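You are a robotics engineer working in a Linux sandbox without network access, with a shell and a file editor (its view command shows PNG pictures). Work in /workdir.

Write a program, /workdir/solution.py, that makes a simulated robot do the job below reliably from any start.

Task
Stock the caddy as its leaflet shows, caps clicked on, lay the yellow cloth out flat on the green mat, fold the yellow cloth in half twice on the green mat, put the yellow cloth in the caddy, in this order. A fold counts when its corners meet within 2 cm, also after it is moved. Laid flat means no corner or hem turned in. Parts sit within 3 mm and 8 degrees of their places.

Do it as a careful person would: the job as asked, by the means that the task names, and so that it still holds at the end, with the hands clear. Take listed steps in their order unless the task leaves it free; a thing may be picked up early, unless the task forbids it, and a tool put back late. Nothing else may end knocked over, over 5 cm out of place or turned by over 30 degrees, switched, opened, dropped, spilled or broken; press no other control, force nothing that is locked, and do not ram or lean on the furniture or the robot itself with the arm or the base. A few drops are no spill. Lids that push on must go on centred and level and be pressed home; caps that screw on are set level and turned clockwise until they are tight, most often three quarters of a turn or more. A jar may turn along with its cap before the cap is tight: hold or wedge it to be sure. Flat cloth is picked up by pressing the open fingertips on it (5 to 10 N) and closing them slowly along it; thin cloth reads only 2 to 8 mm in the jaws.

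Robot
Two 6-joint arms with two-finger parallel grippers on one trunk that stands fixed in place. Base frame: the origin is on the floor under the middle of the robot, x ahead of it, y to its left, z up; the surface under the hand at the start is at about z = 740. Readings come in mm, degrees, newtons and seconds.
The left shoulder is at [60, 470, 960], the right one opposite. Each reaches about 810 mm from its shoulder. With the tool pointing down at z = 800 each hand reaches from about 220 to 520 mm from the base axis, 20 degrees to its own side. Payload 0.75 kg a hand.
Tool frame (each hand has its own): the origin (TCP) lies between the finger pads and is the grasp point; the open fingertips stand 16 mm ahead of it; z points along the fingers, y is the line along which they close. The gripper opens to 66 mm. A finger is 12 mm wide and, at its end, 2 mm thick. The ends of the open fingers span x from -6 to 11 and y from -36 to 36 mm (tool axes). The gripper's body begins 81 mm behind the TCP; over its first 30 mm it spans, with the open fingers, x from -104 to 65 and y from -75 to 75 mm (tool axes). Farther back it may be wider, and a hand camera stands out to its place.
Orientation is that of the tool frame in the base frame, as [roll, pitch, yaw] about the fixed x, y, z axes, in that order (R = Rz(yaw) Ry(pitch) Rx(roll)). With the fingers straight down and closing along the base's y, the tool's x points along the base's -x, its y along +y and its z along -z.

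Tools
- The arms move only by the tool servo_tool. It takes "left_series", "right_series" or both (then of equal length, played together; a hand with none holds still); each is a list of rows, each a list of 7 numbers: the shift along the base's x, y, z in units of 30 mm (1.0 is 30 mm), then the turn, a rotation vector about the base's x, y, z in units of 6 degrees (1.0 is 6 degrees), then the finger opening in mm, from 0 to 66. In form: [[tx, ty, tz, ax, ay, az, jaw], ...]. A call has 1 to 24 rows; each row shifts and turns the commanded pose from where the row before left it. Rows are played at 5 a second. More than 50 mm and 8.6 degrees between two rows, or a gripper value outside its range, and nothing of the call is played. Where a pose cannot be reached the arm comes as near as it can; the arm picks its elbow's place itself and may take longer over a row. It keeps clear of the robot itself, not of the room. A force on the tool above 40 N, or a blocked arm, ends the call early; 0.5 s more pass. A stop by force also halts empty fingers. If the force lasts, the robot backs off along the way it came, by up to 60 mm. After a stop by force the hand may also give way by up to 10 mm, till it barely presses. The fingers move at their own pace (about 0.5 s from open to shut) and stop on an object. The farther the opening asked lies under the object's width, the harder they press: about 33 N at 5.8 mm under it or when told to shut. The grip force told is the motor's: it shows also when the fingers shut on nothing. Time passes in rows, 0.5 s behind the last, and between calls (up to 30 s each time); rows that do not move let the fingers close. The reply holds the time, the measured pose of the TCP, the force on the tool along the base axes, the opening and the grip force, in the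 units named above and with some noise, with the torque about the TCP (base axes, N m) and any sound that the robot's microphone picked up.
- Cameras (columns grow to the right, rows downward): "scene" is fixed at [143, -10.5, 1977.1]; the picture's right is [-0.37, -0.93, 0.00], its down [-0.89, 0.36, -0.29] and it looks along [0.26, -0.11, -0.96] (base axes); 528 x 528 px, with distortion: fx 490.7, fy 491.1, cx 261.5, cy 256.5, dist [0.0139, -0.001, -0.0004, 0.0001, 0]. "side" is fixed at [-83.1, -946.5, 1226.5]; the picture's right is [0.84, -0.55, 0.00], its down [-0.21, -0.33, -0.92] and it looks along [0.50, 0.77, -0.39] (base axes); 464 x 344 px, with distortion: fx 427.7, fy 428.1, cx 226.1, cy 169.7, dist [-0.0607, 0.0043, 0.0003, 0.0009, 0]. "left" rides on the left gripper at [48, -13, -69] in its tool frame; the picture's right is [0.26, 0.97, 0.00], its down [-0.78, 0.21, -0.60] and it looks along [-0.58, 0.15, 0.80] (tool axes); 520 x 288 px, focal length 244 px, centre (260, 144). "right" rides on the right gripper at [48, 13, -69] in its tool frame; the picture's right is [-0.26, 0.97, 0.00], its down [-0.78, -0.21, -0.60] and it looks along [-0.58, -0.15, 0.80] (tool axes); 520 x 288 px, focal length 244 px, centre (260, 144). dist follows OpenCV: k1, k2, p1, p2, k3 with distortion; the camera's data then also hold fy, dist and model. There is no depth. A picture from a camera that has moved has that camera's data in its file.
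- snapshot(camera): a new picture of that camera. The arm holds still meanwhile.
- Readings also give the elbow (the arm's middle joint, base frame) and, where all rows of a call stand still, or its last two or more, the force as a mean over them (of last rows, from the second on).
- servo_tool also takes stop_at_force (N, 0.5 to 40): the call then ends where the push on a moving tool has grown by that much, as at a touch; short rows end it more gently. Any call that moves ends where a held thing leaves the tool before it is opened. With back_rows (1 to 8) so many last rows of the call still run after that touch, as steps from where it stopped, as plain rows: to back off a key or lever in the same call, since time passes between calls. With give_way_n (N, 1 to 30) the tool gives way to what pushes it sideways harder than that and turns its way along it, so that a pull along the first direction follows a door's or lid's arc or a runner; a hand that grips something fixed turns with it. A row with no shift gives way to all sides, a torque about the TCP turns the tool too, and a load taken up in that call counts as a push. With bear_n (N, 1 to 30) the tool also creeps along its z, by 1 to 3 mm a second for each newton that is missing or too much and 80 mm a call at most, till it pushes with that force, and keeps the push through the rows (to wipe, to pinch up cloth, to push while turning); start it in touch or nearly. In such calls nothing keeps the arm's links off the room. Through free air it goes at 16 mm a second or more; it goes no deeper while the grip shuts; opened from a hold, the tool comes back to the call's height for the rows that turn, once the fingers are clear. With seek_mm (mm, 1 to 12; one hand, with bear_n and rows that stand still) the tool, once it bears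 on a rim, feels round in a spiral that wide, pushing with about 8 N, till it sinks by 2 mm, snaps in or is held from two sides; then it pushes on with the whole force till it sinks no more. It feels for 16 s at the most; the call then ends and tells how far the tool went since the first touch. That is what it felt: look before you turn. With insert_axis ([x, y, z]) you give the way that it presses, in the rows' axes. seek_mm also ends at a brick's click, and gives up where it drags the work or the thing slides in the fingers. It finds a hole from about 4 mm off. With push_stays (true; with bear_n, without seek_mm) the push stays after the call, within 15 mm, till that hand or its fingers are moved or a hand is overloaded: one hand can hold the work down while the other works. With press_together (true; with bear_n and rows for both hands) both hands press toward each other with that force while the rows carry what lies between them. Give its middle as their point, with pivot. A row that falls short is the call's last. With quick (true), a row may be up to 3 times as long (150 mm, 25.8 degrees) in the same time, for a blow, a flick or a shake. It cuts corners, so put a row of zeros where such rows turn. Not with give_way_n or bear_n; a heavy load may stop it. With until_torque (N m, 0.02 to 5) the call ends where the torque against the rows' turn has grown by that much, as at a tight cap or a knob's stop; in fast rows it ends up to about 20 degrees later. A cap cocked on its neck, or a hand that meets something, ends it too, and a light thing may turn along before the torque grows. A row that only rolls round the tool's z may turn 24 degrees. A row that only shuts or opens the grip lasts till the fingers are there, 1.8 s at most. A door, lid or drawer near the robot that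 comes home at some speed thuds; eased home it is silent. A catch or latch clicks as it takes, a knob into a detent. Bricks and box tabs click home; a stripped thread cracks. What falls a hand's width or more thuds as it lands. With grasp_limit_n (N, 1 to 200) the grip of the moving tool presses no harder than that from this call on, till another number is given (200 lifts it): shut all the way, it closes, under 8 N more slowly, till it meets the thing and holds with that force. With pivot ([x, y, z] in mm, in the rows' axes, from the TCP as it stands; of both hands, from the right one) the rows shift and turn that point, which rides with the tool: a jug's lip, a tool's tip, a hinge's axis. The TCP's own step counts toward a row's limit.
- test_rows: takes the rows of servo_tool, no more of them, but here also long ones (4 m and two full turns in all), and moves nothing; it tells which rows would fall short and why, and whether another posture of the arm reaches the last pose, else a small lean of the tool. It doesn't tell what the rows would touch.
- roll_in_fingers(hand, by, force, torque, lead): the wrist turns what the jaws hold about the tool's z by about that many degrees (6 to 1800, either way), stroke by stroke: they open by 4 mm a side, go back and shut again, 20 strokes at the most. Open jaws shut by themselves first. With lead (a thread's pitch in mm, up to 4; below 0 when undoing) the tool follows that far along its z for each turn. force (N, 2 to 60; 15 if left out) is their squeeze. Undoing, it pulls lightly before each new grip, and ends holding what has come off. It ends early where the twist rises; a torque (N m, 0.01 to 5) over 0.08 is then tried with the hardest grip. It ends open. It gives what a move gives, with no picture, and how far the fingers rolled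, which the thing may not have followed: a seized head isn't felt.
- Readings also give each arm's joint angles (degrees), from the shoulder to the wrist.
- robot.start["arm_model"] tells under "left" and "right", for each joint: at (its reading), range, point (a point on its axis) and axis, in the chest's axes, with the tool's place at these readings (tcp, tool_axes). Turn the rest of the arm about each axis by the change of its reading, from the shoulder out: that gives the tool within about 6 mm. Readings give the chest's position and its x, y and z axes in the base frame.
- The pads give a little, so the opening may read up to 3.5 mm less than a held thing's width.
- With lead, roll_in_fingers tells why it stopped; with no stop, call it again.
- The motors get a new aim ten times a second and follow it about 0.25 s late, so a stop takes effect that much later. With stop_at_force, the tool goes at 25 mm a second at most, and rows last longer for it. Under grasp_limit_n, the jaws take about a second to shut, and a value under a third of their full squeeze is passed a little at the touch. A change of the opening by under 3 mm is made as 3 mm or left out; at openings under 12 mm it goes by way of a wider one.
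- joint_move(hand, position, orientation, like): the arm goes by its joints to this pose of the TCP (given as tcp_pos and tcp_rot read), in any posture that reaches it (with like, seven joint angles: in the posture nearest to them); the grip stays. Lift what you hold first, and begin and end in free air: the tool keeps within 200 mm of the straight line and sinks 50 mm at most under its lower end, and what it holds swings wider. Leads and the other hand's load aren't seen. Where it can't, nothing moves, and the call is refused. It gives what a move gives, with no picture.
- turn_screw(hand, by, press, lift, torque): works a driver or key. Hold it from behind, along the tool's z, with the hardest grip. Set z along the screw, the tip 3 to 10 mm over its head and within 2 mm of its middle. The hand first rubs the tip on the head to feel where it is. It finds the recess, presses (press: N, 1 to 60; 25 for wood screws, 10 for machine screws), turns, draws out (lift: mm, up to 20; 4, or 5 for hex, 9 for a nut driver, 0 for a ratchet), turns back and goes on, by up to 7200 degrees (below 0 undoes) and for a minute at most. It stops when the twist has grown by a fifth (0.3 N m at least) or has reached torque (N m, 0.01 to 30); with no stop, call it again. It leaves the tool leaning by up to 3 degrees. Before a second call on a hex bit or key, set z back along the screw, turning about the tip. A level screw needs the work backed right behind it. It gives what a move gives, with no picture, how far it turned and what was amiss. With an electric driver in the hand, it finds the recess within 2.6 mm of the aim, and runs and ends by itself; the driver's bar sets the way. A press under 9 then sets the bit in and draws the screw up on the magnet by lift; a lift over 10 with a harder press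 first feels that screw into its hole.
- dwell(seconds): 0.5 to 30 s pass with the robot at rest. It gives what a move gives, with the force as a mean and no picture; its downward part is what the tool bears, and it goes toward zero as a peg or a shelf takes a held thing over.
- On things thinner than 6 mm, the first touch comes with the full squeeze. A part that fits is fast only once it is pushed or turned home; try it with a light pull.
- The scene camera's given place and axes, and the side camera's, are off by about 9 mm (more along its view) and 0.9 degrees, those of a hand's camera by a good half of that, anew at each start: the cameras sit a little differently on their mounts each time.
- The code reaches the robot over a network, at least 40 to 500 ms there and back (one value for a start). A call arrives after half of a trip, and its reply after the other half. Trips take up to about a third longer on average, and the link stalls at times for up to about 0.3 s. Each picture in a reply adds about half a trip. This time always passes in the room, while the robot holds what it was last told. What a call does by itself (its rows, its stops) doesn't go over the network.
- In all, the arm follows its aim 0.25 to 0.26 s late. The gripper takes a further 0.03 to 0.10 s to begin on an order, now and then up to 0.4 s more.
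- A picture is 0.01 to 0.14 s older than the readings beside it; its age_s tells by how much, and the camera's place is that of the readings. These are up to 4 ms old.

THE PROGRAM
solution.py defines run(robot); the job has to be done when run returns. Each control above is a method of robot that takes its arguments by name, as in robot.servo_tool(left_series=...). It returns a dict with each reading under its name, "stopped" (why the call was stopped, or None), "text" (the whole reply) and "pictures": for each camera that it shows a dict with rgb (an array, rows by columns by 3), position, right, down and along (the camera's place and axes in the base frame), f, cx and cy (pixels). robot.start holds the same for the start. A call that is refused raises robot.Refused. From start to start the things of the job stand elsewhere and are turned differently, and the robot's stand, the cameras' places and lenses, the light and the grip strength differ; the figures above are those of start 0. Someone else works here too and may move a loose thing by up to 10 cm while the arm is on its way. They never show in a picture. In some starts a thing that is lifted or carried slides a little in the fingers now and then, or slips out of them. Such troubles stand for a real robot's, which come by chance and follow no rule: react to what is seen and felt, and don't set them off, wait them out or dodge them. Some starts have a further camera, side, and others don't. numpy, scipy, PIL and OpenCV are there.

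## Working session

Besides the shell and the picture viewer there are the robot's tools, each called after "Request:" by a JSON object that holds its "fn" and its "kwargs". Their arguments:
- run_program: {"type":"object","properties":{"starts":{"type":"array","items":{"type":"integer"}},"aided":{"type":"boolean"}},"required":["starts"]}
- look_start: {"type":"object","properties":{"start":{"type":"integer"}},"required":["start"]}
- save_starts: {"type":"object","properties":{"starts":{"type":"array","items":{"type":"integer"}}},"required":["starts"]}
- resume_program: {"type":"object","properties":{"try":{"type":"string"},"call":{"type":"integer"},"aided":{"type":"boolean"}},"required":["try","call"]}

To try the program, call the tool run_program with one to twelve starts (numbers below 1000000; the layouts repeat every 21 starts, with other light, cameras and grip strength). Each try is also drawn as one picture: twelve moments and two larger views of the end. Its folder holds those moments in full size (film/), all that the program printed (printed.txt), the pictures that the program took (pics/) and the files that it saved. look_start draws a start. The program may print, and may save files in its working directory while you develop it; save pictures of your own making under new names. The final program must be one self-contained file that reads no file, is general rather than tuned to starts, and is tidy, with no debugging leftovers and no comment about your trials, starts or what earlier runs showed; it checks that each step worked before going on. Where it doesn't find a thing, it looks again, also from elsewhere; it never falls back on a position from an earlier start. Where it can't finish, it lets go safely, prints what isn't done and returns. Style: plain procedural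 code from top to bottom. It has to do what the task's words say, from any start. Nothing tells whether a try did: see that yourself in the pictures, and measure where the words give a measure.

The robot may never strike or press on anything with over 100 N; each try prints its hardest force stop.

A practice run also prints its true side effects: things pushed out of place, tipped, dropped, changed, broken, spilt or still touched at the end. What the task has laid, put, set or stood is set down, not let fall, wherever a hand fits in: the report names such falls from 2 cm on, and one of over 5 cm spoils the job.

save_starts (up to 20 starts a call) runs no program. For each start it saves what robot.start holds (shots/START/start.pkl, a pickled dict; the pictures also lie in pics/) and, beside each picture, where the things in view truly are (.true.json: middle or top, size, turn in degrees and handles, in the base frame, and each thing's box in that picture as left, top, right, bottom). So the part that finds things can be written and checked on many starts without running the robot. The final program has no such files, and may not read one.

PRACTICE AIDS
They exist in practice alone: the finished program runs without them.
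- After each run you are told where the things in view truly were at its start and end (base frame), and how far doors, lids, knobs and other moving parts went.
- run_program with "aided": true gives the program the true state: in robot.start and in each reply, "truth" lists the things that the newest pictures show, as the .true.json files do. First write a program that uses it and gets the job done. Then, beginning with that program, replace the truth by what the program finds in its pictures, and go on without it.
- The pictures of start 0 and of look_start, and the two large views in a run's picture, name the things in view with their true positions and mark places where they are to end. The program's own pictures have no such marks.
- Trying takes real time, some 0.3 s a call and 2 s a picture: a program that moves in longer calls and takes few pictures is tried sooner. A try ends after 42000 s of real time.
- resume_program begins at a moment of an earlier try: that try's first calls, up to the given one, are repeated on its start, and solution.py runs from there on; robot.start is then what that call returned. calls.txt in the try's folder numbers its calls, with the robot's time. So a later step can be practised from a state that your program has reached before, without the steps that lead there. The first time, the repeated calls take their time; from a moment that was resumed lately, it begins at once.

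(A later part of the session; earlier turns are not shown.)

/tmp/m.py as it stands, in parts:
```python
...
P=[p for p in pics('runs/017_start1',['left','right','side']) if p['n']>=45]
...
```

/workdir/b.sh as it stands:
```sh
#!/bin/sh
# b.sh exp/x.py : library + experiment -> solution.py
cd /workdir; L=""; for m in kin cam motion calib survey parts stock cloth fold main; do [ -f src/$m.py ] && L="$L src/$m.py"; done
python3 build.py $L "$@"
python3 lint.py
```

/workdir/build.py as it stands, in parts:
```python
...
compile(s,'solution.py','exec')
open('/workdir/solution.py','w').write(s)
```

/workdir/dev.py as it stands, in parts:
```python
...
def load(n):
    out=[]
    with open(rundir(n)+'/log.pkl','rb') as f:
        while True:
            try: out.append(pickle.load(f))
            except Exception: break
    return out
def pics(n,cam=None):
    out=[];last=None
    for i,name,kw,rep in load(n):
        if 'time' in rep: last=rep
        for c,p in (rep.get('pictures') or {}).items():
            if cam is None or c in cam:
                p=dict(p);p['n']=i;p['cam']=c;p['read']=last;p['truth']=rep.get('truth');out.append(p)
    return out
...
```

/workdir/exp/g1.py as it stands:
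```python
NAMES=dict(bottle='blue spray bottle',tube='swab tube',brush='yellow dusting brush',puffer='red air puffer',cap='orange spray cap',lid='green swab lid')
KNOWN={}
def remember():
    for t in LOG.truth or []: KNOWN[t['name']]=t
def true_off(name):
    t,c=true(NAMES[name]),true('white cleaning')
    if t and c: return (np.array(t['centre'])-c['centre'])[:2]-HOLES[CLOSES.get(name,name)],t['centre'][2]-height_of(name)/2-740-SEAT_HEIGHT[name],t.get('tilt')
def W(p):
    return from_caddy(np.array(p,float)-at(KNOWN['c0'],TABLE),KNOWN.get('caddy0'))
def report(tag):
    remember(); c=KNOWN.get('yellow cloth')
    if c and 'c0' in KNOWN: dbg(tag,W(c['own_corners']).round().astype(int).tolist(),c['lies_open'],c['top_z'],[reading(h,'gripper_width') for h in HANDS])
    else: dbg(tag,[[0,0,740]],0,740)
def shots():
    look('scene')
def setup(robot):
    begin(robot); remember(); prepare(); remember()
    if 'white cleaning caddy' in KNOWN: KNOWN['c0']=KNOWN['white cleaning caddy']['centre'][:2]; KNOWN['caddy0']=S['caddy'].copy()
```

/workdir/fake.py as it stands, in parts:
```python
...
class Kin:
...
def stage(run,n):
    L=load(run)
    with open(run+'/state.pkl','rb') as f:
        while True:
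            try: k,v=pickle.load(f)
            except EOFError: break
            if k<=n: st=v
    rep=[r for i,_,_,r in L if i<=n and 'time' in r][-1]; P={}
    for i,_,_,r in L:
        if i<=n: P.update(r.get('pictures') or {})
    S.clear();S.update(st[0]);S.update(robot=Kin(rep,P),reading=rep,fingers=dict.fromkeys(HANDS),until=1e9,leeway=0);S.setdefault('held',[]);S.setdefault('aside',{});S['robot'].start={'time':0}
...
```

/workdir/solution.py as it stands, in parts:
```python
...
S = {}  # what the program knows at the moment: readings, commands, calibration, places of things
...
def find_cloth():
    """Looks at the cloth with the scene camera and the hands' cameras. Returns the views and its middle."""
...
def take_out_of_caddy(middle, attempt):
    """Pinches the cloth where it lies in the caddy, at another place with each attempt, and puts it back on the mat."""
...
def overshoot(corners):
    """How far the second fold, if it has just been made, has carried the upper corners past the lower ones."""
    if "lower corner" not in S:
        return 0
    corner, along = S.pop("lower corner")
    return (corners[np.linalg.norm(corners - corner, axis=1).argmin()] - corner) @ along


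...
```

```bash
cd /workdir && cat src/stock.py | sed -n 130,520p
```

```text
def descend(hand, pose, stages):
    """Comes down on a pose in stages, each of which puts right what the last one missed."""
    for height in stages:
        if not go(hand, shifted(pose, height * UP), step=26):
            return False
    return True


def pick_part(name, attempt):
    """Takes a standing part. Returns its pose in the tool's frame and the yaw it is to get, or None."""
    foot = S["feet"][name]
    middle = foot + height_of(name) / 2 * UP
    azimuth, least = radial("right", foot) + (0, 30, -30)[attempt % 3], max(0.38 - 0.04 * attempt, 0.26)
    first = look_from("right", viewpoint("right", middle, azimuth, 5, 200, 890))
    by_colour, score = search_part(name, [first], foot, 15)
    x, fit = max((fit_standing(name, [first], start) for start in (foot, by_colour)), key=lambda found: found[1])
    dbg("first", name, x, round(score, 2), round(fit, 2))
    if score < 0.25 or fit < least:
        return None
    foot = S["feet"][name] = at(x, TABLE)
    for lean, azimuth, place, width in plan_grips(name, foot, x[2])[:8]:
        grip = grip_pose(name, foot, azimuth, lean)
        above = shifted(grip, (height_of(name) + 32 - GRIP_HEIGHT[name]) * UP)
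        high = at(grip[0], max(890, above[0][2])), grip[1]
        if would_reach("right", [high, grip]):
            break
    else:
        return None
    swing({"right": high})
    go("right", above, above)
    second = look("right")
    (x2, fit), yaw = fit_part(name, [second], standing, np.array([8, 8, 10.0]), x, (14, 8, 4, 2.5)), x[2]
    x = fit_part(name, [first, second], standing, np.array([8, 8, 10.0]), x2, (4, 2.5))[0]
    dbg("second", x2, round(fit, 2), x, lean, round(azimuth), place)
    if fit < least:
        return None
    if name == "brush":
        azimuth += x[2] - yaw
    grip = grip_pose(name, at(x, TABLE), azimuth, lean)
    S["jaw"]["right"] = min(width + 16, OPEN)
    if not descend("right", grip, (30, 12, 0)):
        return None
    dbg("off", tool_pose("right")[0] - grip[0])
    still(["right"], [0], grasp_limit_n=GRIP_FORCE[name])
    dbg("width", reading("right", "gripper_width"), reading("right", "grasp_force"))
    if abs(reading("right", "gripper_width") - width + 1.5) > 7:
        still(["right"], [min(width + 16, OPEN)])
        return None
    p, R = tool_pose("right")
    yaw = x[2] if name == "brush" else azimuth
    held = (at(x, TABLE) - p) @ R * [1, 0, 1], R.T @ turn([0, 0, yaw])
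    return held, yaw + place - azimuth - S["caddy"][2]


def tool_for(held, foot, yaw):
    return pose_with(held[0], foot, turn([0, 0, yaw]) @ held[1].T)


def held_pose(held):
    p, R = tool_pose("right")
    return p + R @ held[0], R @ held[1]


def blanked(view, pieces, margin):
    """The view with these convex pieces, each a set of points, left out."""
    hidden = np.zeros(view["free"].shape, np.uint8)
    for points in pieces:
        cv2.fillConvexPoly(hidden, cv2.convexHull(np.clip(project(view, points), -3000, 3000).astype(np.int32)), 1)
    return dict(view, free=view["free"] * (1 - cv2.dilate(hidden, np.ones((2 * margin + 1,) * 2, np.uint8))))


def without(view, poses):
    """The view with these parts, given with their poses, left out."""
    stacks = [rings(name, 20) @ R.T + p for name, (p, R) in poses.items()]
    return blanked(view, [np.vstack(pair) for stack in stacks for pair in zip(stack, stack[1:])], 3)


def without_gripper(view, hand, margin):
    if view["name"] == hand:
        return view
    p, R = tool_pose(hand)
    return blanked(view, [points @ R.T + p for points in gripper_pieces(reading(hand, "gripper_width"))], margin)


def in_front(view, pose, but=None):
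    """The poses of the seated parts that are nearer to the camera than a pose."""
    poses = {name: (seat_of(name), turn([0, 0, S["caddy"][2]])) for name in S["seated"] if name != but}
    distance = np.linalg.norm((pose[0] - view["t"])[:2])
    return {name: other for name, other in poses.items()
            if np.linalg.norm((other[0] - view["t"])[:2]) < distance - 20 or CLOSES.get(name, "") == but}


def hole_rims():
    """Samples of the rims of the rack's empty holes, in the caddy's frame."""
    out = [np.zeros((0, 9))]
    for name in set(HOLES) - set(S["seated"]):
        corners = rings(name)[0] + 0.5 * np.array([towards(a) for a in np.arange(0, 360, 7.5)])
        if name == "brush":
            corners = np.array([[7.5, 13.5, 0], [-7.5, 13.5, 0], [-7.5, -13.5, 0], [7.5, -13.5, 0]])
        corners = corners[::2 if name != "brush" else 1] + at(HOLES[name], RACK_HIGH[2])
        out += [line_samples(a, b, np.cross(unit(b - a), UP), 2.5) for a, b in zip(corners, np.roll(corners, -1, 0))]
    return np.vstack(out)


def sunk(pose):
    """The heights on a part that the rack hides."""
    return -1, TABLE + RACK_HIGH[2] + 2 - pose[0][2]


def rack_edges(view, radius):
    """Edges of the caddy, of its empty holes and of the parts that stand in it, all placed in the room."""
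    upright = turn([0, 0, S["caddy"][2]])
    seated = {name: (seat_of(name), upright) for name in S["seated"]}
    bare = without(view, seated)
    points, pixels, normals = caddy_edges(bare, radius)
    edges = [(from_caddy(points), pixels, normals)]
    rims = hole_rims()
    rims = np.c_[from_caddy(rims[:, :3]), rims[:, 3:6] @ upright.T, rims[:, 6:] @ upright.T]
    if len(rims):
        pixels, normals, found = find_edges(bare, np.minimum(brightness(view), 90), rims, radius, 5)
        edges.append((rims[found, :3], pixels[found], normals[found]))
    for name, pose in seated.items():
        points, pixels, normals = part_edges(without(view, in_front(view, pose, name)), name, pose, radius,
                                             sunk(pose))[0]
        edges.append((points @ upright.T + pose[0], pixels, normals))
    return [np.vstack(column) for column in zip(*edges)]


def fit_held(name, held, views):
    """Fits the held part and the rack in both hands' views.

    Returns how much of the part's outline agrees; how it lies in the fingers; the same with the arm's own error added,
    to steer by; the cameras' drift; and the caddy's."""
    p, R = tool_pose("right")
    grip = held[0] + held[1][:, 2] * GRIP_HEIGHT[name]

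    def in_tool(x):
        turned = turn([x[15], x[16], 0]) @ held[1] @ turn([0, 0, x[17]])
        return grip + x[12:15] - turned[:, 2] * GRIP_HEIGHT[name], turned

    def scene(x):
        fitted = [dict(view, R=view["R"] @ turn(y[:3]), t=view["t"] + y[3:] - at(x[18:], 0))
                  for view, y in zip(views, (x[:6], x[6:12]))]
        swivel = fitted[1]["R"] @ views[1]["R"].T
        foot, axes = in_tool(x)
        return fitted, (fitted[1]["t"] + swivel @ (p + R @ foot - views[1]["t"]), swivel @ R @ axes)

    def errors(x):
        fitted, (foot, axes) = scene(x)
        return (np.concatenate([edge_errors(view, *edges) for view, edges in zip(fitted, rack)]),
                np.concatenate([edge_errors(view, e[0] @ axes.T + foot, *e[1:]) for view, (e, _) in zip(fitted, part)]))

    start = x = np.r_[S.get("drift", np.zeros(12)), np.zeros(8)]
    drift = 1.0 if "drift" in S else 3.0
    spread = np.r_[[0.3] * 3, [2 * drift] * 3, [0.2] * 3, [drift] * 3, 2, 0.7, 3, 1.5, 4, 2.5, 1, 1]
    for radius in (10, 6, 4, 2.5, 2.5):
        fitted, pose = scene(x)
        rack = [rack_edges(without(without_gripper(view, "right", 4), {name: pose}), radius) for view in fitted]
        part = [part_edges(without(without_gripper(view, "right", 0), in_front(view, pose)), name, pose, radius, hidden)
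                for view, hidden in zip(fitted, (sunk(pose), SQUEEZED.get(name, sunk(pose))))]
        x = least_squares(lambda x: np.r_[0.5 * softened(np.concatenate(errors(x)), radius / 4), (x - start) / spread],
                          x, x_scale=spread, max_nfev=8).x
    fit = (np.abs(errors(x)[1]) < 1.3).sum() / max(sum(count for _, count in part), 25)
    foot, axes = scene(np.r_[x[:18], 0, 0])[1]
    dbg("sight", x, round(fit, 2), [len(e[0]) for e in rack], [len(e[0][0]) for e in part], name)
    return fit, in_tool(x), ((foot - p) @ R, R.T @ axes), x[:12] * np.repeat([0, 1, 0, 1], 3), at(x[18:], 0)


def sight(name, held):
    """Sees how the held part lies, as `fit_held` tells it. If that fits poorly, the part may have slid in the fingers."""
    still(["right"], [0])
    views = [look(hand) for hand in HANDS]
    best = fit_held(name, held, views)
    for slid in (22, 11, -9):
        if best[0] < 0.62:
            other = fit_held(name, (held[0] + slid * held[1][:, 2], held[1]), views)
            dbg("slid", slid, round(best[0], 2), round(other[0], 2), ((other[1][0] - held[0]) @ held[1]).round())
            best = other if other[0] > max(best[0] + 0.12, 0.57) else best
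    fit, held, steer, S["drift"], crept = best
    S["caddy"] = S["caddy"] + crept
    return held, steer, fit


def tilt(axes):
    return np.degrees(np.arccos(min(axes[2, 2], 1.0)))


def caddy_agreement(view):
    """The share of the caddy's visible outline that is found where the caddy is thought to be."""
    view = without(without_gripper(view, "right", 5), {name: standing([*seat_of(name)[:2], 0]) for name in S["seated"]})
    fitted, edges = fitted_to_caddy(view, (8, 4, 2.5), (0.4, 0.4, 0.4, 3, 3, 3))
    outline = from_caddy(box_outline(CADDY_LOW, CADDY_HIGH, to_caddy(view["t"]), 6)[:, :3])
    moved = np.linalg.norm(fitted["t"] - view["t"])
    share = len(edges[0]) / max(sample(view["free"], project(fitted, outline), order=0).sum(), 20)
    dbg("caddy agrees", round(share, 2), round(moved, 1))
    return share if moved < 9 else 0


def find_caddy(hand):
    """Finds the caddy anew after it has been moved."""
    middle = from_caddy(np.zeros(3))
    views = [without_gripper(look_from(hand, viewpoint(hand, middle, radial(hand, middle) + azimuth, 10, 450)), "right", 5)
             for azimuth in (-15, 5)]
    caddy = max((search_caddy(view, S["caddy"], 120) for view in views), key=lambda found: found[1])[0]
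    for radius in (12, 8, 4, 2.5):
        edges = [caddy_edges(view, radius, caddy) for view in views]
        caddy = least_squares(lambda x: softened(np.concatenate(
            [edge_errors(view, from_caddy(e[0], x), *e[1:]) for view, e in zip(views, edges)] + [0.01 * (x - caddy)]),
            radius / 4), caddy).x
    dbg("caddy", S["caddy"], "->", caddy)
    S["caddy"] = caddy


def watch(name):
    """Brings the left hand's camera to bear on a part's seat, making sure of the caddy's place."""
    for attempt in range(2):
        target = at(seat_of(name), TABLE + 0.5 * ENTRY_HEIGHT[name] + 20)
        view = look_from("left", viewpoint("left", target, radial("left", target) + 7, 24, 320, 920))
        if attempt or caddy_agreement(view) > 0.4:
            return
        find_caddy("left")


def mouth_of(name):
    """The mouth of a part's seat, and axes there: outwards from the shoulder, leftwards and up."""
    mouth = at(seat_of(name), TABLE + ENTRY_HEIGHT[name])
    return mouth, turn([0, 0, radial("right", mouth)])


def off_mouth(name, steer):
    mouth, axes = mouth_of(name)
    dbg("   at", (held_pose(steer)[0] - mouth) @ axes, reading("right", "contact_force"), S["sounds"])
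    return (held_pose(steer)[0] - mouth) @ axes


def lead_foot(name, steer, *offsets, step=9):
    """Shifts the tool so that the held part's foot passes through these offsets from the mouth of its seat."""
    now, axes = off_mouth(name, steer), mouth_of(name)[1]
    go("right", *[shifted(tool_pose("right"), axes @ (offset - now)) for offset in np.array(offsets)], step=step, rest=1)
    return off_mouth(name, steer)


def upright_at(name, held, yaw, offset):
    mouth, axes = mouth_of(name)
    return tool_for(held, mouth + axes @ offset, yaw + S["caddy"][2])


def insert(name, steer, yaw):
    """Lowers the part into its seat until it bears there. False if it has met the rim instead.

    A part for the rack lands a little short and slides outwards until it sinks in; a cap comes straight down."""
    depth, short = ENTRY_HEIGHT[name] - SEAT_HEIGHT[name], 0 if name in CLOSES else -2.5
    S["sounds"] = ""
    lead_foot(name, steer, (short - 2, -1, 6))
    for _ in range(3):
        off = lead_foot(name, steer, (short, 0, 2))
        if off[2] > EARLY:
            return False
        if abs(off[0] - short) < 1.6 and abs(off[1]) < 0.7:
            break
    off = lead_foot(name, steer, (short, 0, -2), (short / 2, 0, -3.5), (0, 0, -5))
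    if off[2] > -3:
        off = lead_foot(name, steer, (0, -1.5, -3), (0, 1.5, -3), (0, 0, -3.5))
    if off[2] > -3:
        return False
    for height in (-0.6 * depth, -depth, -depth):
        if off[2] > 2 - depth:
            go("right", upright_at(name, steer, yaw, (0, 0, height)), step=9, rest=1)
            off = off_mouth(name, steer)
    if name in CLOSES and off[2] > 5 - depth:
        off = lead_foot(name, steer, *[(*(4 * towards(a)[:2]), off[2]) for a in range(0, 361, 60)], (0, 0, off[2] - 2))
    return off[2] < (6 if name in CLOSES else 10) - depth and press(["right"], 4)


def press_until_snap(pose):
    """Bears down harder and harder until something snaps, or the tool sinks well below a pose. True if it has snapped."""
    for force in (12, 19, 26, 32):
        if "snap" not in S["sounds"] and tool_pose("right")[0][2] > pose[0][2] - 4:
            press(["right"], force)
            dbg("   press", force, tool_pose("right")[0] - pose[0], reading("right", "contact_force"), S["sounds"], true_off(S["name"]))
    press(["right"], 0)
    return "snap" in S["sounds"]


def click_on(name, held):
    """Presses home a cap or lid that sits on its neck: as it is held, and if it slides in the grip, with the fingertips.

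    True if it has snapped on; otherwise it is taken again."""
    grip = tool_pose("right")
    on_top = pose_with(np.array([9, 0, TIP]), held_pose(held)[0] + (height_of(name) - 4) * UP, grip[1])
    S["name"] = name  # dev
    if press_until_snap(grip):
        return True
    release(name)
    still(["right"], [0])
    if descend("right", on_top, (22, 5)) and press_until_snap(on_top):
        return True
    go("right", shifted(tool_pose("right"), 25 * UP))
    still(["right"], [grip_width(name) + 16])
    descend("right", grip, (22, 0))
    still(["right"], [0], grasp_limit_n=GRIP_FORCE[name])
    return False


def is_seated(name, steer):
    foot, axes = held_pose(steer)
    off = foot - seat_of(name)
    return np.linalg.norm(off[:2]) < 5.5 and off[2] < 11 and tilt(axes) < 8


def seat_part(name, held, yaw):
    """Brings the held part over its seat and sets it in. Returns how it lies in the fingers, and True if it is in."""
    go("right", upright_at(name, held, yaw, (-45, -20, CARRY_HEIGHT - ENTRY_HEIGHT[name])), step=30)
    watch(name)
    steer, aims = held, [(0, 0), (0, 0), (0, -2), (0, 2), (2, 0), (-2, 0), (1, -3.5), (1, 3.5)]
    for attempt in range(11):
        if reading("right", "gripper_width") < 4 or not aims:
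            break
        off = off_mouth(name, steer)
        if off[2] < 10:
            lead_foot(name, steer, (*off[:2], 20), step=20)
            watch(name)
        go("right", *[upright_at(name, steer, yaw, offset) for offset in ((-26, -12, 26), (-10, -5, 13))], step=20)
        held, steer, fit = sight(name, held)
        if fit < 0.35 - 0.01 * attempt or off_mouth(name, steer)[2] < 6 or tilt(held_pose(steer)[1]) > 3.5 + attempt / 3:
            continue
        aim = mouth_of(name)[1] @ at(aims.pop(0), 0) @ tool_pose("right")[1]
        if not insert(name, (steer[0] - aim, steer[1]), yaw):
            if off_mouth(name, steer)[2] > EARLY:
                held = held[0] - EARLY * held[1][:, 2], held[1]
            continue
        if name in CLOSES:
            seated = click_on(name, held)
        else:
            press(["right"], 0)
            held, steer, fit = sight(name, held)
            seated = fit > 0.3 and is_seated(name, steer)
        if seated:
            return held, True
    return held, False


def carry_height(held):
    go("right", shifted(tool_pose("right"), (TABLE + CARRY_HEIGHT - held_pose(held)[0][2]) * UP), step=30)


def release(name):
    still(["right"], [min(max(reading("right", "gripper_width"), grip_width(name)) + 12, OPEN)])
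    go("right", shifted(tool_pose("right"), (height_of(name) - GRIP_HEIGHT[name] + 35) * UP), step=20)


def set_part(name, held, yaw):
    """Carries the held part to its seat and sets it in. If it will not go in, it is stood back where it was."""
    foot, axes = held_pose(held)
    S["feet"].pop(name)
    carry_height(held)
    held, seated = seat_part(name, held, yaw)
    if seated:
        release(name)
        S["seated"].append(name)
    elif reading("right", "gripper_width") > 4:
        swing({"left": PARKED["left"]})
        carry_height(held)
        pose = tool_for(held, at(foot, TABLE), heading(axes[:, 0]))
        descend("right", pose, (CARRY_HEIGHT, 30, 10, 0))
        release(name)
    return seated


def stock(name):
    for attempt in range(6):
        rise("right", 890)
        if attempt or name not in S["feet"]:
            look_round(attempt)
        got = name in S["feet"] and pick_part(name, attempt)
        done = got and set_part(name, *got)
        swing({"left": PARKED["left"]})
        if done:
            print(f"The {name} is in its place.")
            return
    raise Stuck(f"the {name} could not be put in its place")


def parts_out_of_place():
    """Looks at the rack once more. Returns the parts that do not show in their places."""
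    target = from_caddy(np.array([RACK_LOW[0] + 30, 0, 50]))
    view = look_from("right", viewpoint("right", target, S["caddy"][2] + 8, 15, 340, 930))
    return [name for name in PROFILES
            if name not in CLOSES.values() and search_part(name, [view], seat_of(name), 0)[1] < 0.12]
```

```bash
cd /workdir && awk -F'[][ ]' '$2>104 && $2<262' runs/067_start104/dbg.txt | cut -c1-210 | grep -v "caddy agrees" | awk '{print}' | sed 's/sight \[.*\] \(0\.[0-9]*\|1\.0\) /sight \1 /' | head -120
```

```text
[107 150s] first brush [ 299.  -188.6    5.8] 0.77 0.93
[107 150s] plans [[4.4, 20.0, 95.8, 90.1, 11.1], [6.1, 26.0, 95.8, 90.1, 11.1]]
[111 156s] second [ 300.4 -189.8   15.3] 0.72 [ 300.1 -189.8   13.5] 20 96 90.06793362032256
[114 160s] off [0.6 1.5 0.9]
[115 162s] width 13.1 22.0
[119 170s]    at [-45.3 -19.3  92.2] [-8.5, -1.1, 0.0] 
[123 174s] sight 0.62 [260, 51] [48, 84] brush
[123 174s]    at [-9.7 -4.5 10.8] [-16.4, -3.1, 0.3] 
[123 174s]    at [-9.7 -4.5 10.8] [-16.4, -3.1, 0.3] 
[124 176s]    at [-5.  -0.6  5. ] [-17.5, -4.2, 1.6] 
[124 176s]    at [-5.  -0.6  5. ] [-17.5, -4.2, 1.6] 
[125 178s]    at [-2.5 -0.9  2.5] [-16.9, -3.7, 0.5] 
[125 178s]    at [-2.5 -0.9  2.5] [-16.9, -3.7, 0.5] 
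[126 179s]    at [-2.4 -0.9  2.1] [-4.1, -1.7, 1.8] 
[126 179s]    at [-2.4 -0.9  2.1] [-4.1, -1.7, 1.8] 
[127 180s]    at [-1.4 -0.3  1.7] [5.0, 0.5, 2.9] 
[127 180s]    at [-1.4 -0.3  1.7] [5.0, 0.5, 2.9] 
[128 182s]    at [ 1.1 -0.6 -1. ] [-17.2, -4.4, 6.1] 
[128 182s]    at [ 1.1 -0.6 -1. ] [-17.2, -4.4, 6.1] 
[129 183s]    at [ 2.7 -1.7 -1.2] [7.5, 0.3, 8.5] 
[129 183s]    at [ 2.7 -1.7 -1.2] [7.5, 0.3, 8.5] 
[129 183s]    at [ 2.7 -1.7 -1.2] [7.5, 0.3, 8.5] 
[129 183s]    at [ 2.7 -1.7 -1.2] [7.5, 0.3, 8.5] 
[130 185s]    at [-4.9  0.7  6.4] [11.3, 2.1, -5.1] 
[136 189s] sight 0.67 [300, 48] [46, 82] brush
[136 189s]    at [-9.7 -5.7 19.6] [-15.9, -3.7, 0.6] 
[136 189s]    at [-9.7 -5.7 19.6] [-15.9, -3.7, 0.6] 
[137 192s]    at [-5.2 -0.3  6.5] [-14.0, -4.0, 0.9] 
[137 192s]    at [-5.2 -0.3  6.5] [-14.0, -4.0, 0.9] 
[138 193s]    at [-2.5 -0.5  1.3] [-15.6, -4.2, 1.5] 
[138 193s]    at [-2.5 -0.5  1.3] [-15.6, -4.2, 1.5] 
[139 194s]    at [ 2.5 -0.3 -0.7] [-16.9, -3.6, 4.3] 
[139 194s]    at [ 2.5 -0.3 -0.7] [-16.9, -3.6, 4.3] 
[140 196s]    at [ 2.1 -0.6 -1. ] [10.5, 1.2, 4.5] 
[140 196s]    at [ 2.1 -0.6 -1. ] [10.5, 1.2, 4.5] 
[140 196s]    at [ 2.1 -0.6 -1. ] [10.5, 1.2, 4.5] 
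[140 196s]    at [ 2.1 -0.6 -1. ] [10.5, 1.2, 4.5] 
[141 197s]    at [-3.1 -0.6  7.7] [16.3, 3.8, -3.5] 
[147 201s] sight 0.72 [264, 49] [42, 90] brush
[147 201s]    at [-8.7 -2.  18.4] [-15.9, -3.8, -1.6] 
[147 201s]    at [-8.7 -0.  18.4] [-15.9, -3.8, -1.6] 
[148 204s]    at [-4.8 -1.1  5.2] [-14.0, -3.4, 0.9] 
[148 204s]    at [-4.8 -1.1  5.2] [-14.0, -3.4, 0.9] 
[149 206s]    at [-1.8 -0.2  2. ] [-16.4, -3.5, 1.0] 
[149 206s]    at [-1.8 -0.2  2. ] [-16.4, -3.5, 1.0] 
[150 207s]    at [ 1.4  0.8 -1.4] [-17.6, -3.6, 2.8] 
[150 207s]    at [ 1.4  0.8 -1.4] [-17.6, -3.6, 2.8] 
[151 209s]    at [ 1.3 -0.1 -2. ] [8.0, 2.2, 4.6] 
[151 209s]    at [ 1.2 -2.1 -2. ] [8.0, 2.2, 4.6] 
[151 209s]    at [ 1.2 -2.1 -2. ] [8.0, 2.2, 4.6] 
[151 209s]    at [ 1.2 -2.1 -2. ] [8.0, 2.2, 4.6] 
[152 210s]    at [-2.3 -3.5  9.2] [-0.7, -0.1, -6.1] 
[158 214s] sight 0.66 [271, 51] [44, 103] brush
[158 214s]    at [-10.2  -2.1  19.9] [-16.4, -3.3, 0.3] 
[158 214s]    at [-10.2  -4.1  19.9] [-16.4, -3.3, 0.3] 
[159 217s]    at [-5.3 -2.   5.9] [-15.1, -3.5, 1.0] 
[159 217s]    at [-5.3 -2.   5.9] [-15.1, -3.5, 1.0] 
[160 219s]    at [-2.4  0.5  1.4] [-15.7, -4.8, 1.1] 
[160 219s]    at [-2.4  0.5  1.4] [-15.7, -4.8, 1.1] 
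[161 220s]    at [1.7 1.  0.1] [-17.5, -3.7, 5.7] 
[161 220s]    at [1.7 1.  0.1] [-17.5, -3.7, 5.7] 
[162 222s]    at [ 3.   1.8 -0.2] [11.7, 1.6, 7.2] 
[162 222s]    at [ 3.   3.8 -0.2] [11.7, 1.6, 7.2] 
[162 222s]    at [ 3.   3.8 -0.2] [11.7, 1.6, 7.2] 
[162 222s]    at [ 3.   3.8 -0.2] [11.7, 1.6, 7.2] 
[163 223s]    at [-3.2  1.5  4.4] [1.6, 0.3, -6.9] 
[169 227s] sight 0.62 [277, 54] [47, 82] brush
[169 227s]    at [-10.1  -8.3  19.1] [-15.8, -4.0, -1.1] 
[169 227s]    at [-12.1  -8.3  19.1] [-15.8, -4.0, -1.1] 
[170 230s]    at [-4.4 -1.1  5.3] [-10.6, -3.0, 1.1] 
[170 230s]    at [-4.4 -1.1  5.3] [-10.6, -3.0, 1.1] 
[171 231s]    at [-2.9 -0.2  2.1] [-14.7, -4.4, 1.6] 
[171 231s]    at [-2.9 -0.2  2.1] [-14.7, -4.4, 1.6] 
[172 233s]    at [ 0.8 -0.2 -0.6] [-16.3, -4.3, 3.7] 
[172 233s]    at [ 0.8 -0.2 -0.6] [-16.3, -4.3, 3.7] 
[173 235s]    at [ 1.6 -0.1 -0.8] [-1.2, -1.5, 9.9] 
[173 235s]    at [ 3.6 -0.1 -0.8] [-1.2, -1.5, 9.9] 
[173 235s]    at [ 3.6 -0.1 -0.8] [-1.2, -1.5, 9.9] 
[173 235s]    at [ 3.6 -0.1 -0.8] [-1.2, -1.5, 9.9] 
[174 236s]    at [ 0.3 -0.1  5. ] [1.4, -0.5, -6.5] 
[180 240s] sight 0.6 [292, 43] [49, 79] brush
[180 240s] sight 0.47 [287, 36] [27, 68] brush
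[180 240s] slid 22 0.6 0.47 [-0.  1. 22.]
[180 240s] sight 0.51 [296, 42] [33, 75] brush
[180 240s] slid 11 0.6 0.51 [-0.  1. 10.]
[180 240s] sight 0.56 [286, 55] [56, 68] brush
[180 240s] slid -9 0.6 0.56 [-0.  1. -6.]
[180 240s]    at [-9.4 -5.1 21.3] [-15.2, -3.1, 0.4] 
[180 240s]    at [-7.4 -5.1 21.3] [-15.2, -3.1, 0.4] 
[181 246s]    at [-4.6 -0.9  6. ] [-13.8, -2.8, 2.4] 
[181 246s]    at [-4.6 -0.9  6. ] [-13.8, -2.8, 2.4] 
[182 247s]    at [-3.2  0.1  1.6] [-14.1, -3.8, 1.5] 
[182 247s]    at [-3.2  0.1  1.6] [-14.1, -3.8, 1.5] 
[183 249s]    at [ 1.4  0.3 -0.5] [-15.9, -3.6, 5.0] 
[183 249s]    at [ 1.4  0.3 -0.5] [-15.9, -3.6, 5.0] 
[184 250s]    at [ 3.2  0.4 -0.8] [6.1, 1.7, 8.4] 
[184 250s]    at [ 1.2  0.5 -0.8] [6.1, 1.7, 8.4] 
[184 250s]    at [ 1.2  0.5 -0.8] [6.1, 1.7, 8.4] 
[184 250s]    at [ 1.2  0.5 -0.8] [6.1, 1.7, 8.4] 
[185 252s]    at [-4.3  1.1  5.3] [2.1, 0.6, -7.3] 
[191 256s] sight 0.63 [267, 38] [41, 94] brush
[191 256s]    at [-9.6 -5.5 21.5] [-14.1, -3.3, 0.8] 
[191 256s]    at [-10.6  -2.   21.5] [-14.1, -3.3, 0.8] 
[192 259s]    at [-4.5 -1.1  5.1] [-15.7, -3.6, 1.6] 
[192 259s]    at [-4.5 -1.1  5.1] [-15.7, -3.6, 1.6] 
[193 260s]    at [-2.5 -1.   2. ] [-15.0, -2.5, 1.1] 
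[193 260s]    at [-2.5 -1.   2. ] [-15.0, -2.5, 1.1] 
[194 261s]    at [-1.7 -0.3  2.1] [-4.3, -0.5, 2.6] 
[194 261s]    at [-1.7 -0.3  2.1] [-4.3, -0.5, 2.6] 
[195 263s]    at [ 1.3  0.6 -0.8] [-16.1, -3.6, 3.6] 
[195 263s]    at [ 1.3  0.6 -0.8] [-16.1, -3.6, 3.6] 
[196 264s]    at [ 2.3 -0.5 -1.6] [12.3, 1.2, 9.5] 
[196 264s]    at [ 3.3 -4.  -1.6] [12.3, 1.2, 9.5] 
[196 264s]    at [ 3.3 -4.  -1.6] [12.3, 1.2, 9.5] 
[196 264s]    at [ 3.3 -4.  -1.6] [12.3, 1.2, 9.5] 
[197 266s]    at [-2.7 -3.8  6.2] [1.8, 0.8, -6.7] 
[203 270s] sight 0.65 [301, 39] [43, 94] brush
[203 270s]    at [-7.9 -3.6 22. ] [-16.3, -2.5, -0.6] 
[203 270s]    at [-8.9 -7.1 22. ] [-16.3, -2.5, -0.6] 
[204 273s]    at [-2.9 -1.6  7.1] [-8.5, -1.6, 1.0] 
```

```bash
cd /workdir && grep -h "slid [-0-9]" runs/067_*/dbg.txt | cut -d']' -f2- | awk '$4>$3+0.12 && $4>0.57' | head -30; echo; grep -c "slid [-0-9]" runs/067_*/dbg.txt; grep -h STOP runs/067_*/dbg.txt | cut -c1-200
```

```text
 slid -9 0.59 0.81 [-4.  1. -6.]

runs/067_start103/dbg.txt:9
runs/067_start104/dbg.txt:6
runs/067_start105/dbg.txt:6
runs/067_start106/dbg.txt:12
runs/067_start107/dbg.txt:6
runs/067_start108/dbg.txt:3
runs/067_start109/dbg.txt:3
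runs/067_start110/dbg.txt:6
runs/067_start111/dbg.txt:9
runs/067_start112/dbg.txt:6
runs/067_start113/dbg.txt:3
runs/067_start114/dbg.txt:3
[406 586s] STOP stopped in row 7 (left hand): the held thing left the tool; the commanded pose is now the measured one []
[542 837s] STOP stopped in row 5 (right hand): the held thing left the tool; the commanded pose is now the measured one []
[719 1182s] STOP stopped in row 9 (left hand): the held thing left the tool; the commanded pose is now the measured one []
[378 652s] STOP stopped in row 4 (left hand): the held thing left the tool; the commanded pose is now the measured one []
[516 933s] STOP stopped in row 9 (right hand): the held thing left the tool; the commanded pose is now the measured one []
[418 600s] STOP stopped in row 3 (right hand): the held thing left the tool; the commanded pose is now the measured one []
[359 507s] STOP None [('left hand out of reach, approached as far as the arm can', 'row 4 (row 4: joint 2 at its end (1 is at the shoulder); short by 3.0 mm and 0.0 degrees)'), ('right hand out of rea
[482 706s] STOP stopped in row 10 (right hand): the held thing left the tool; the commanded pose is now the measured one []
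[414 567s] STOP stopped in row 6 (left hand): the held thing left the tool; the commanded pose is now the measured one []
[467 655s] STOP None [('left hand out of reach, approached as far as the arm can', 'row 8 (row 8: the arm would meet the other arm; short by 39.0 mm and 6.0 degrees)')]
[468 656s] STOP None [('left hand out of reach, approached as far as the arm can', 'row 1 (row 1: the arm would meet the other arm; short by 41.0 mm and 7.0 degrees)')]
[469 656s] STOP None [('left hand out of reach, approached as far as the arm can', 'row 1 (row 1: the arm would meet the other arm; short by 42.0 mm and 7.0 degrees)')]
[477 665s] STOP stopped in row 3 (left hand): the held thing left the tool; the commanded pose is now the measured one []
[536 756s] STOP stopped in row 2 (right hand): the held thing left the tool; the commanded pose is now the measured one []
[679 989s] STOP stopped in row 4 (left hand): the held thing left the tool; the commanded pose is now the measured one []
[323 500s] STOP None [('left hand out of reach, approached as far as the arm can', 'row 4 (row 4: joint 2 at its end (1 is at the shoulder); short by 5.0 mm and 0.0 degrees)')]
[237 292s] STOP None [('right hand out of reach, approached as far as the arm can', 'row 1 (row 1: joint 6 at its end (1 is at the shoulder); short by 12.0 mm and 1.0 degrees)')]
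[260 320s] STOP None [('right hand out of reach, approached as far as the arm can', 'row 1 (row 1: joint 6 at its end (1 is at the shoulder); short by 11.0 mm and 1.0 degrees)')]
[355 462s] STOP None [('right hand out of reach, approached as far as the arm can', 'row 4 (row 4: joint 2 at its end (1 is at the shoulder); short by 9.0 mm and 0.0 degrees)')]
[484 667s] STOP stopped in row 5 (right hand): the held thing left the tool; the commanded pose is now the measured one []
[297 406s] STOP stopped in row 9 (left hand): the held thing left the tool; the commanded pose is now the measured one []
[403 580s] STOP stopped in row 2 (left hand): the held thing left the tool; the commanded pose is now the measured one []
[266 451s] STOP stopped in row 5 (left hand): the held thing left the tool; the commanded pose is now the measured one []
[275 473s] STOP None [('left hand out of reach, approached as far as the arm can', 'row 4 (row 4: joint 2 at its end (1 is at the shoulder); short by 18.0 mm and 1.0 degrees)')]
[292 406s] STOP None [('right hand out of reach, approached as far as the arm can', 'row 4 (row 4: joint 2 at its end (1 is at the shoulder); short by 10.0 mm and 1.0 degrees)')]
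```

```bash
cd /workdir && ./b.sh exp/g1.py exp/g4.py && cat > t121.py <<'E'
# smoke test of an experiment build on a kinematic stand-in
import sys,os,pickle,types,time,numpy as np
from dev import load
import fake
run='/workdir/runs/067_start114'; L=load(run)
def state(n):
    with open(run+'/state.pkl','rb') as f:
        while True:
            try: k,v=pickle.load(f)
            except EOFError: break
            if k<=n: st=v
    return st
n=354; st=state(n); rep=[r for i,_,_,r in L if i<=n and 'time' in r][-1]; P={}
for i,_,_,r in L:
    if i<=n: P.update(r.get('pictures') or {})
os.makedirs('/tmp/sm',exist_ok=True); os.chdir('/tmp/sm'); open('dbg.txt','w')
M=types.ModuleType('m'); exec(open('/workdir/solution.py').read(),M.__dict__)
rb=fake.Kin(rep,P); rb.start=dict(time=0,truth=rep.get('truth'))
def setup(robot):
    M.S.clear(); M.S.update(st[0]); M.S.update(robot=robot,reading=rep,fingers=dict.fromkeys(M.HANDS)); M.KNOWN.update(st[1])
M.setup=setup; M.stock=lambda n:None; M.has_moved=lambda *a:False; M.shows_cloth=lambda p:0
sq=lambda x,y,a,b:np.array([[x,y,740],[x+a,y,740],[x+a,y+b,740],[x,y+b,740.]])
count=[0]
def spread():
    views,mid=M.find_cloth(); count[0]+=1
    if count[0]>1: M.take_out_of_caddy(np.array([470,-260,740.]),0); rb.rep['time']=1300
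    return sq(280,-130,294,294),views
real=M.see_folded; seq=[sq(280,-30,147,294),sq(280,120,147,147),sq(395,-340,147,147)]*3
def see(f):
    M.report('x'); v,_=M.find_cloth(); c=seq.pop(0); print('over',M.overshoot(c+[0,5,0]) if f==2 else ''); real(f); return c,v
M.spread_cloth=spread; M.see_folded=see
t=time.time(); M.run(rb); print(time.time()-t); print(open('dbg.txt').read()[-2500:])
E
python3 t121.py 2>&1 | cut -c1-170 | tail -60
```

```text
undefined _STATE in restore
duplicates []
[0 0s] stocked ['bottle', 'tube', 'brush', 'puffer', 'lid', 'cap']
over 
[34 499s] Fold 1 is askew; its edges are straight within 5 mm.
over 8.0
[64 499s] Fold 2 is askew; its edges are straight within 5 mm.
over 0
[105 499s] Fold 2 is askew; its edges are straight within 5 mm.
[136 499s] astray []
over 
[187 1300s] Fold 1 is askew; its edges are straight within 5 mm.
over 8.0
[217 1300s] Fold 2 is askew; its edges are straight within 5 mm.
over 0
[258 1300s] Fold 2 is askew; its edges are straight within 5 mm.
[289 1300s] astray []
[295 1300s] astray [] [0.29, 0.32, 0.51, 0.18]
8.675823211669922
00s]   scooped [-0.   5.8  6.2]
[238 1300s] pinch [('right', array([353.4, 137.3, 759. ]), 4.0)]
[238 1300s]   caddy [-11.   4.   0.] 0.76
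[241 1300s] laid [[268, -105, 745], [287, 191, 741], [583, 168, 741], [563, -123, 741]] 1.0 746.0 [np.float64(66.0), 4.0]
[241 1300s]   tip [-32.9 -64.4  14.7]
[244 1300s] x [[268, -105, 745], [287, 191, 741], [583, 168, 741], [563, -123, 741]] 1.0 746.0 [np.float64(66.0), np.float64(24.0)]
[258 1300s] FOLD2 [[268, -105, 745], [287, 191, 741], [583, 168, 741], [563, -123, 741]] 1.0 746.0 [np.float64(66.0), np.float64(66.0)]
[258 1300s]   area 0 flaw 4.8 [294. 286. 293. 286.] [[265.0, -98.0], [559.0, -121.0], [578.0, 164.0], [286.0, 187.0]] [  -9. -152.  131.  -12.]
[258 1300s]   peer right 30 [ 527. -153.  851.] [-0.  -0.5 -0.9]
[263 1300s] LAG inf
[263 1300s] VIEW_caddy_A [[268, -105, 745], [287, 191, 741], [583, 168, 741], [563, -123, 741]] 1.0 746.0 [np.float64(66.0), np.float64(66.0)]
[263 1300s]   corners [[395.0, -340.0, 740.0], [542.0, -340.0, 740.0], [542.0, -193.0, 740.0], [395.0, -193.0, 740.0]]
[264 1300s]   peer right 36 [ 524. -128.  834.] [ 0.  -0.7 -0.7]
[269 1300s] VIEW_caddy_B [[268, -105, 745], [287, 191, 741], [583, 168, 741], [563, -123, 741]] 1.0 746.0 [np.float64(66.0), np.float64(66.0)]
[269 1300s]   corners [[395.0, -340.0, 740.0], [542.0, -340.0, 740.0], [542.0, -193.0, 740.0], [395.0, -193.0, 740.0]]
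[270 1300s]   peer right 45 [ 528. -184.  864.] [-0.  -0.2 -1. ]
[275 1300s] VIEW_caddy_E [[268, -105, 745], [287, 191, 741], [583, 168, 741], [563, -123, 741]] 1.0 746.0 [np.float64(66.0), np.float64(66.0)]
[275 1300s]   corners [[395.0, -340.0, 740.0], [542.0, -340.0, 740.0], [542.0, -193.0, 740.0], [395.0, -193.0, 740.0]]
[276 1300s]   peer right 35 [ 430. -216.  813.] [ 0.8  0.1 -0.5]
[281 1300s] VIEW_caddy_C [[268, -105, 745], [287, 191, 741], [583, 168, 741], [563, -123, 741]] 1.0 746.0 [np.float64(66.0), np.float64(66.0)]
[281 1300s]   corners [[395.0, -340.0, 740.0], [542.0, -340.0, 740.0], [542.0, -193.0, 740.0], [395.0, -193.0, 740.0]]
[282 1300s]   peer right 31 [ 464. -282.  813.] [ 0.5  0.6 -0.5]
[287 1300s] VIEW_caddy_D [[268, -105, 745], [287, 191, 741], [583, 168, 741], [563, -123, 741]] 1.0 746.0 [np.float64(66.0), np.float64(66.0)]
[287 1300s]   corners [[395.0, -340.0, 740.0], [542.0, -340.0, 740.0], [542.0, -193.0, 740.0], [395.0, -193.0, 740.0]]
[297 1300s] END [[268, -105, 745], [287, 191, 741], [583, 168, 741], [563, -123, 741]] 1.0 746.0 [np.float64(66.0), np.float64(66.0)]
```

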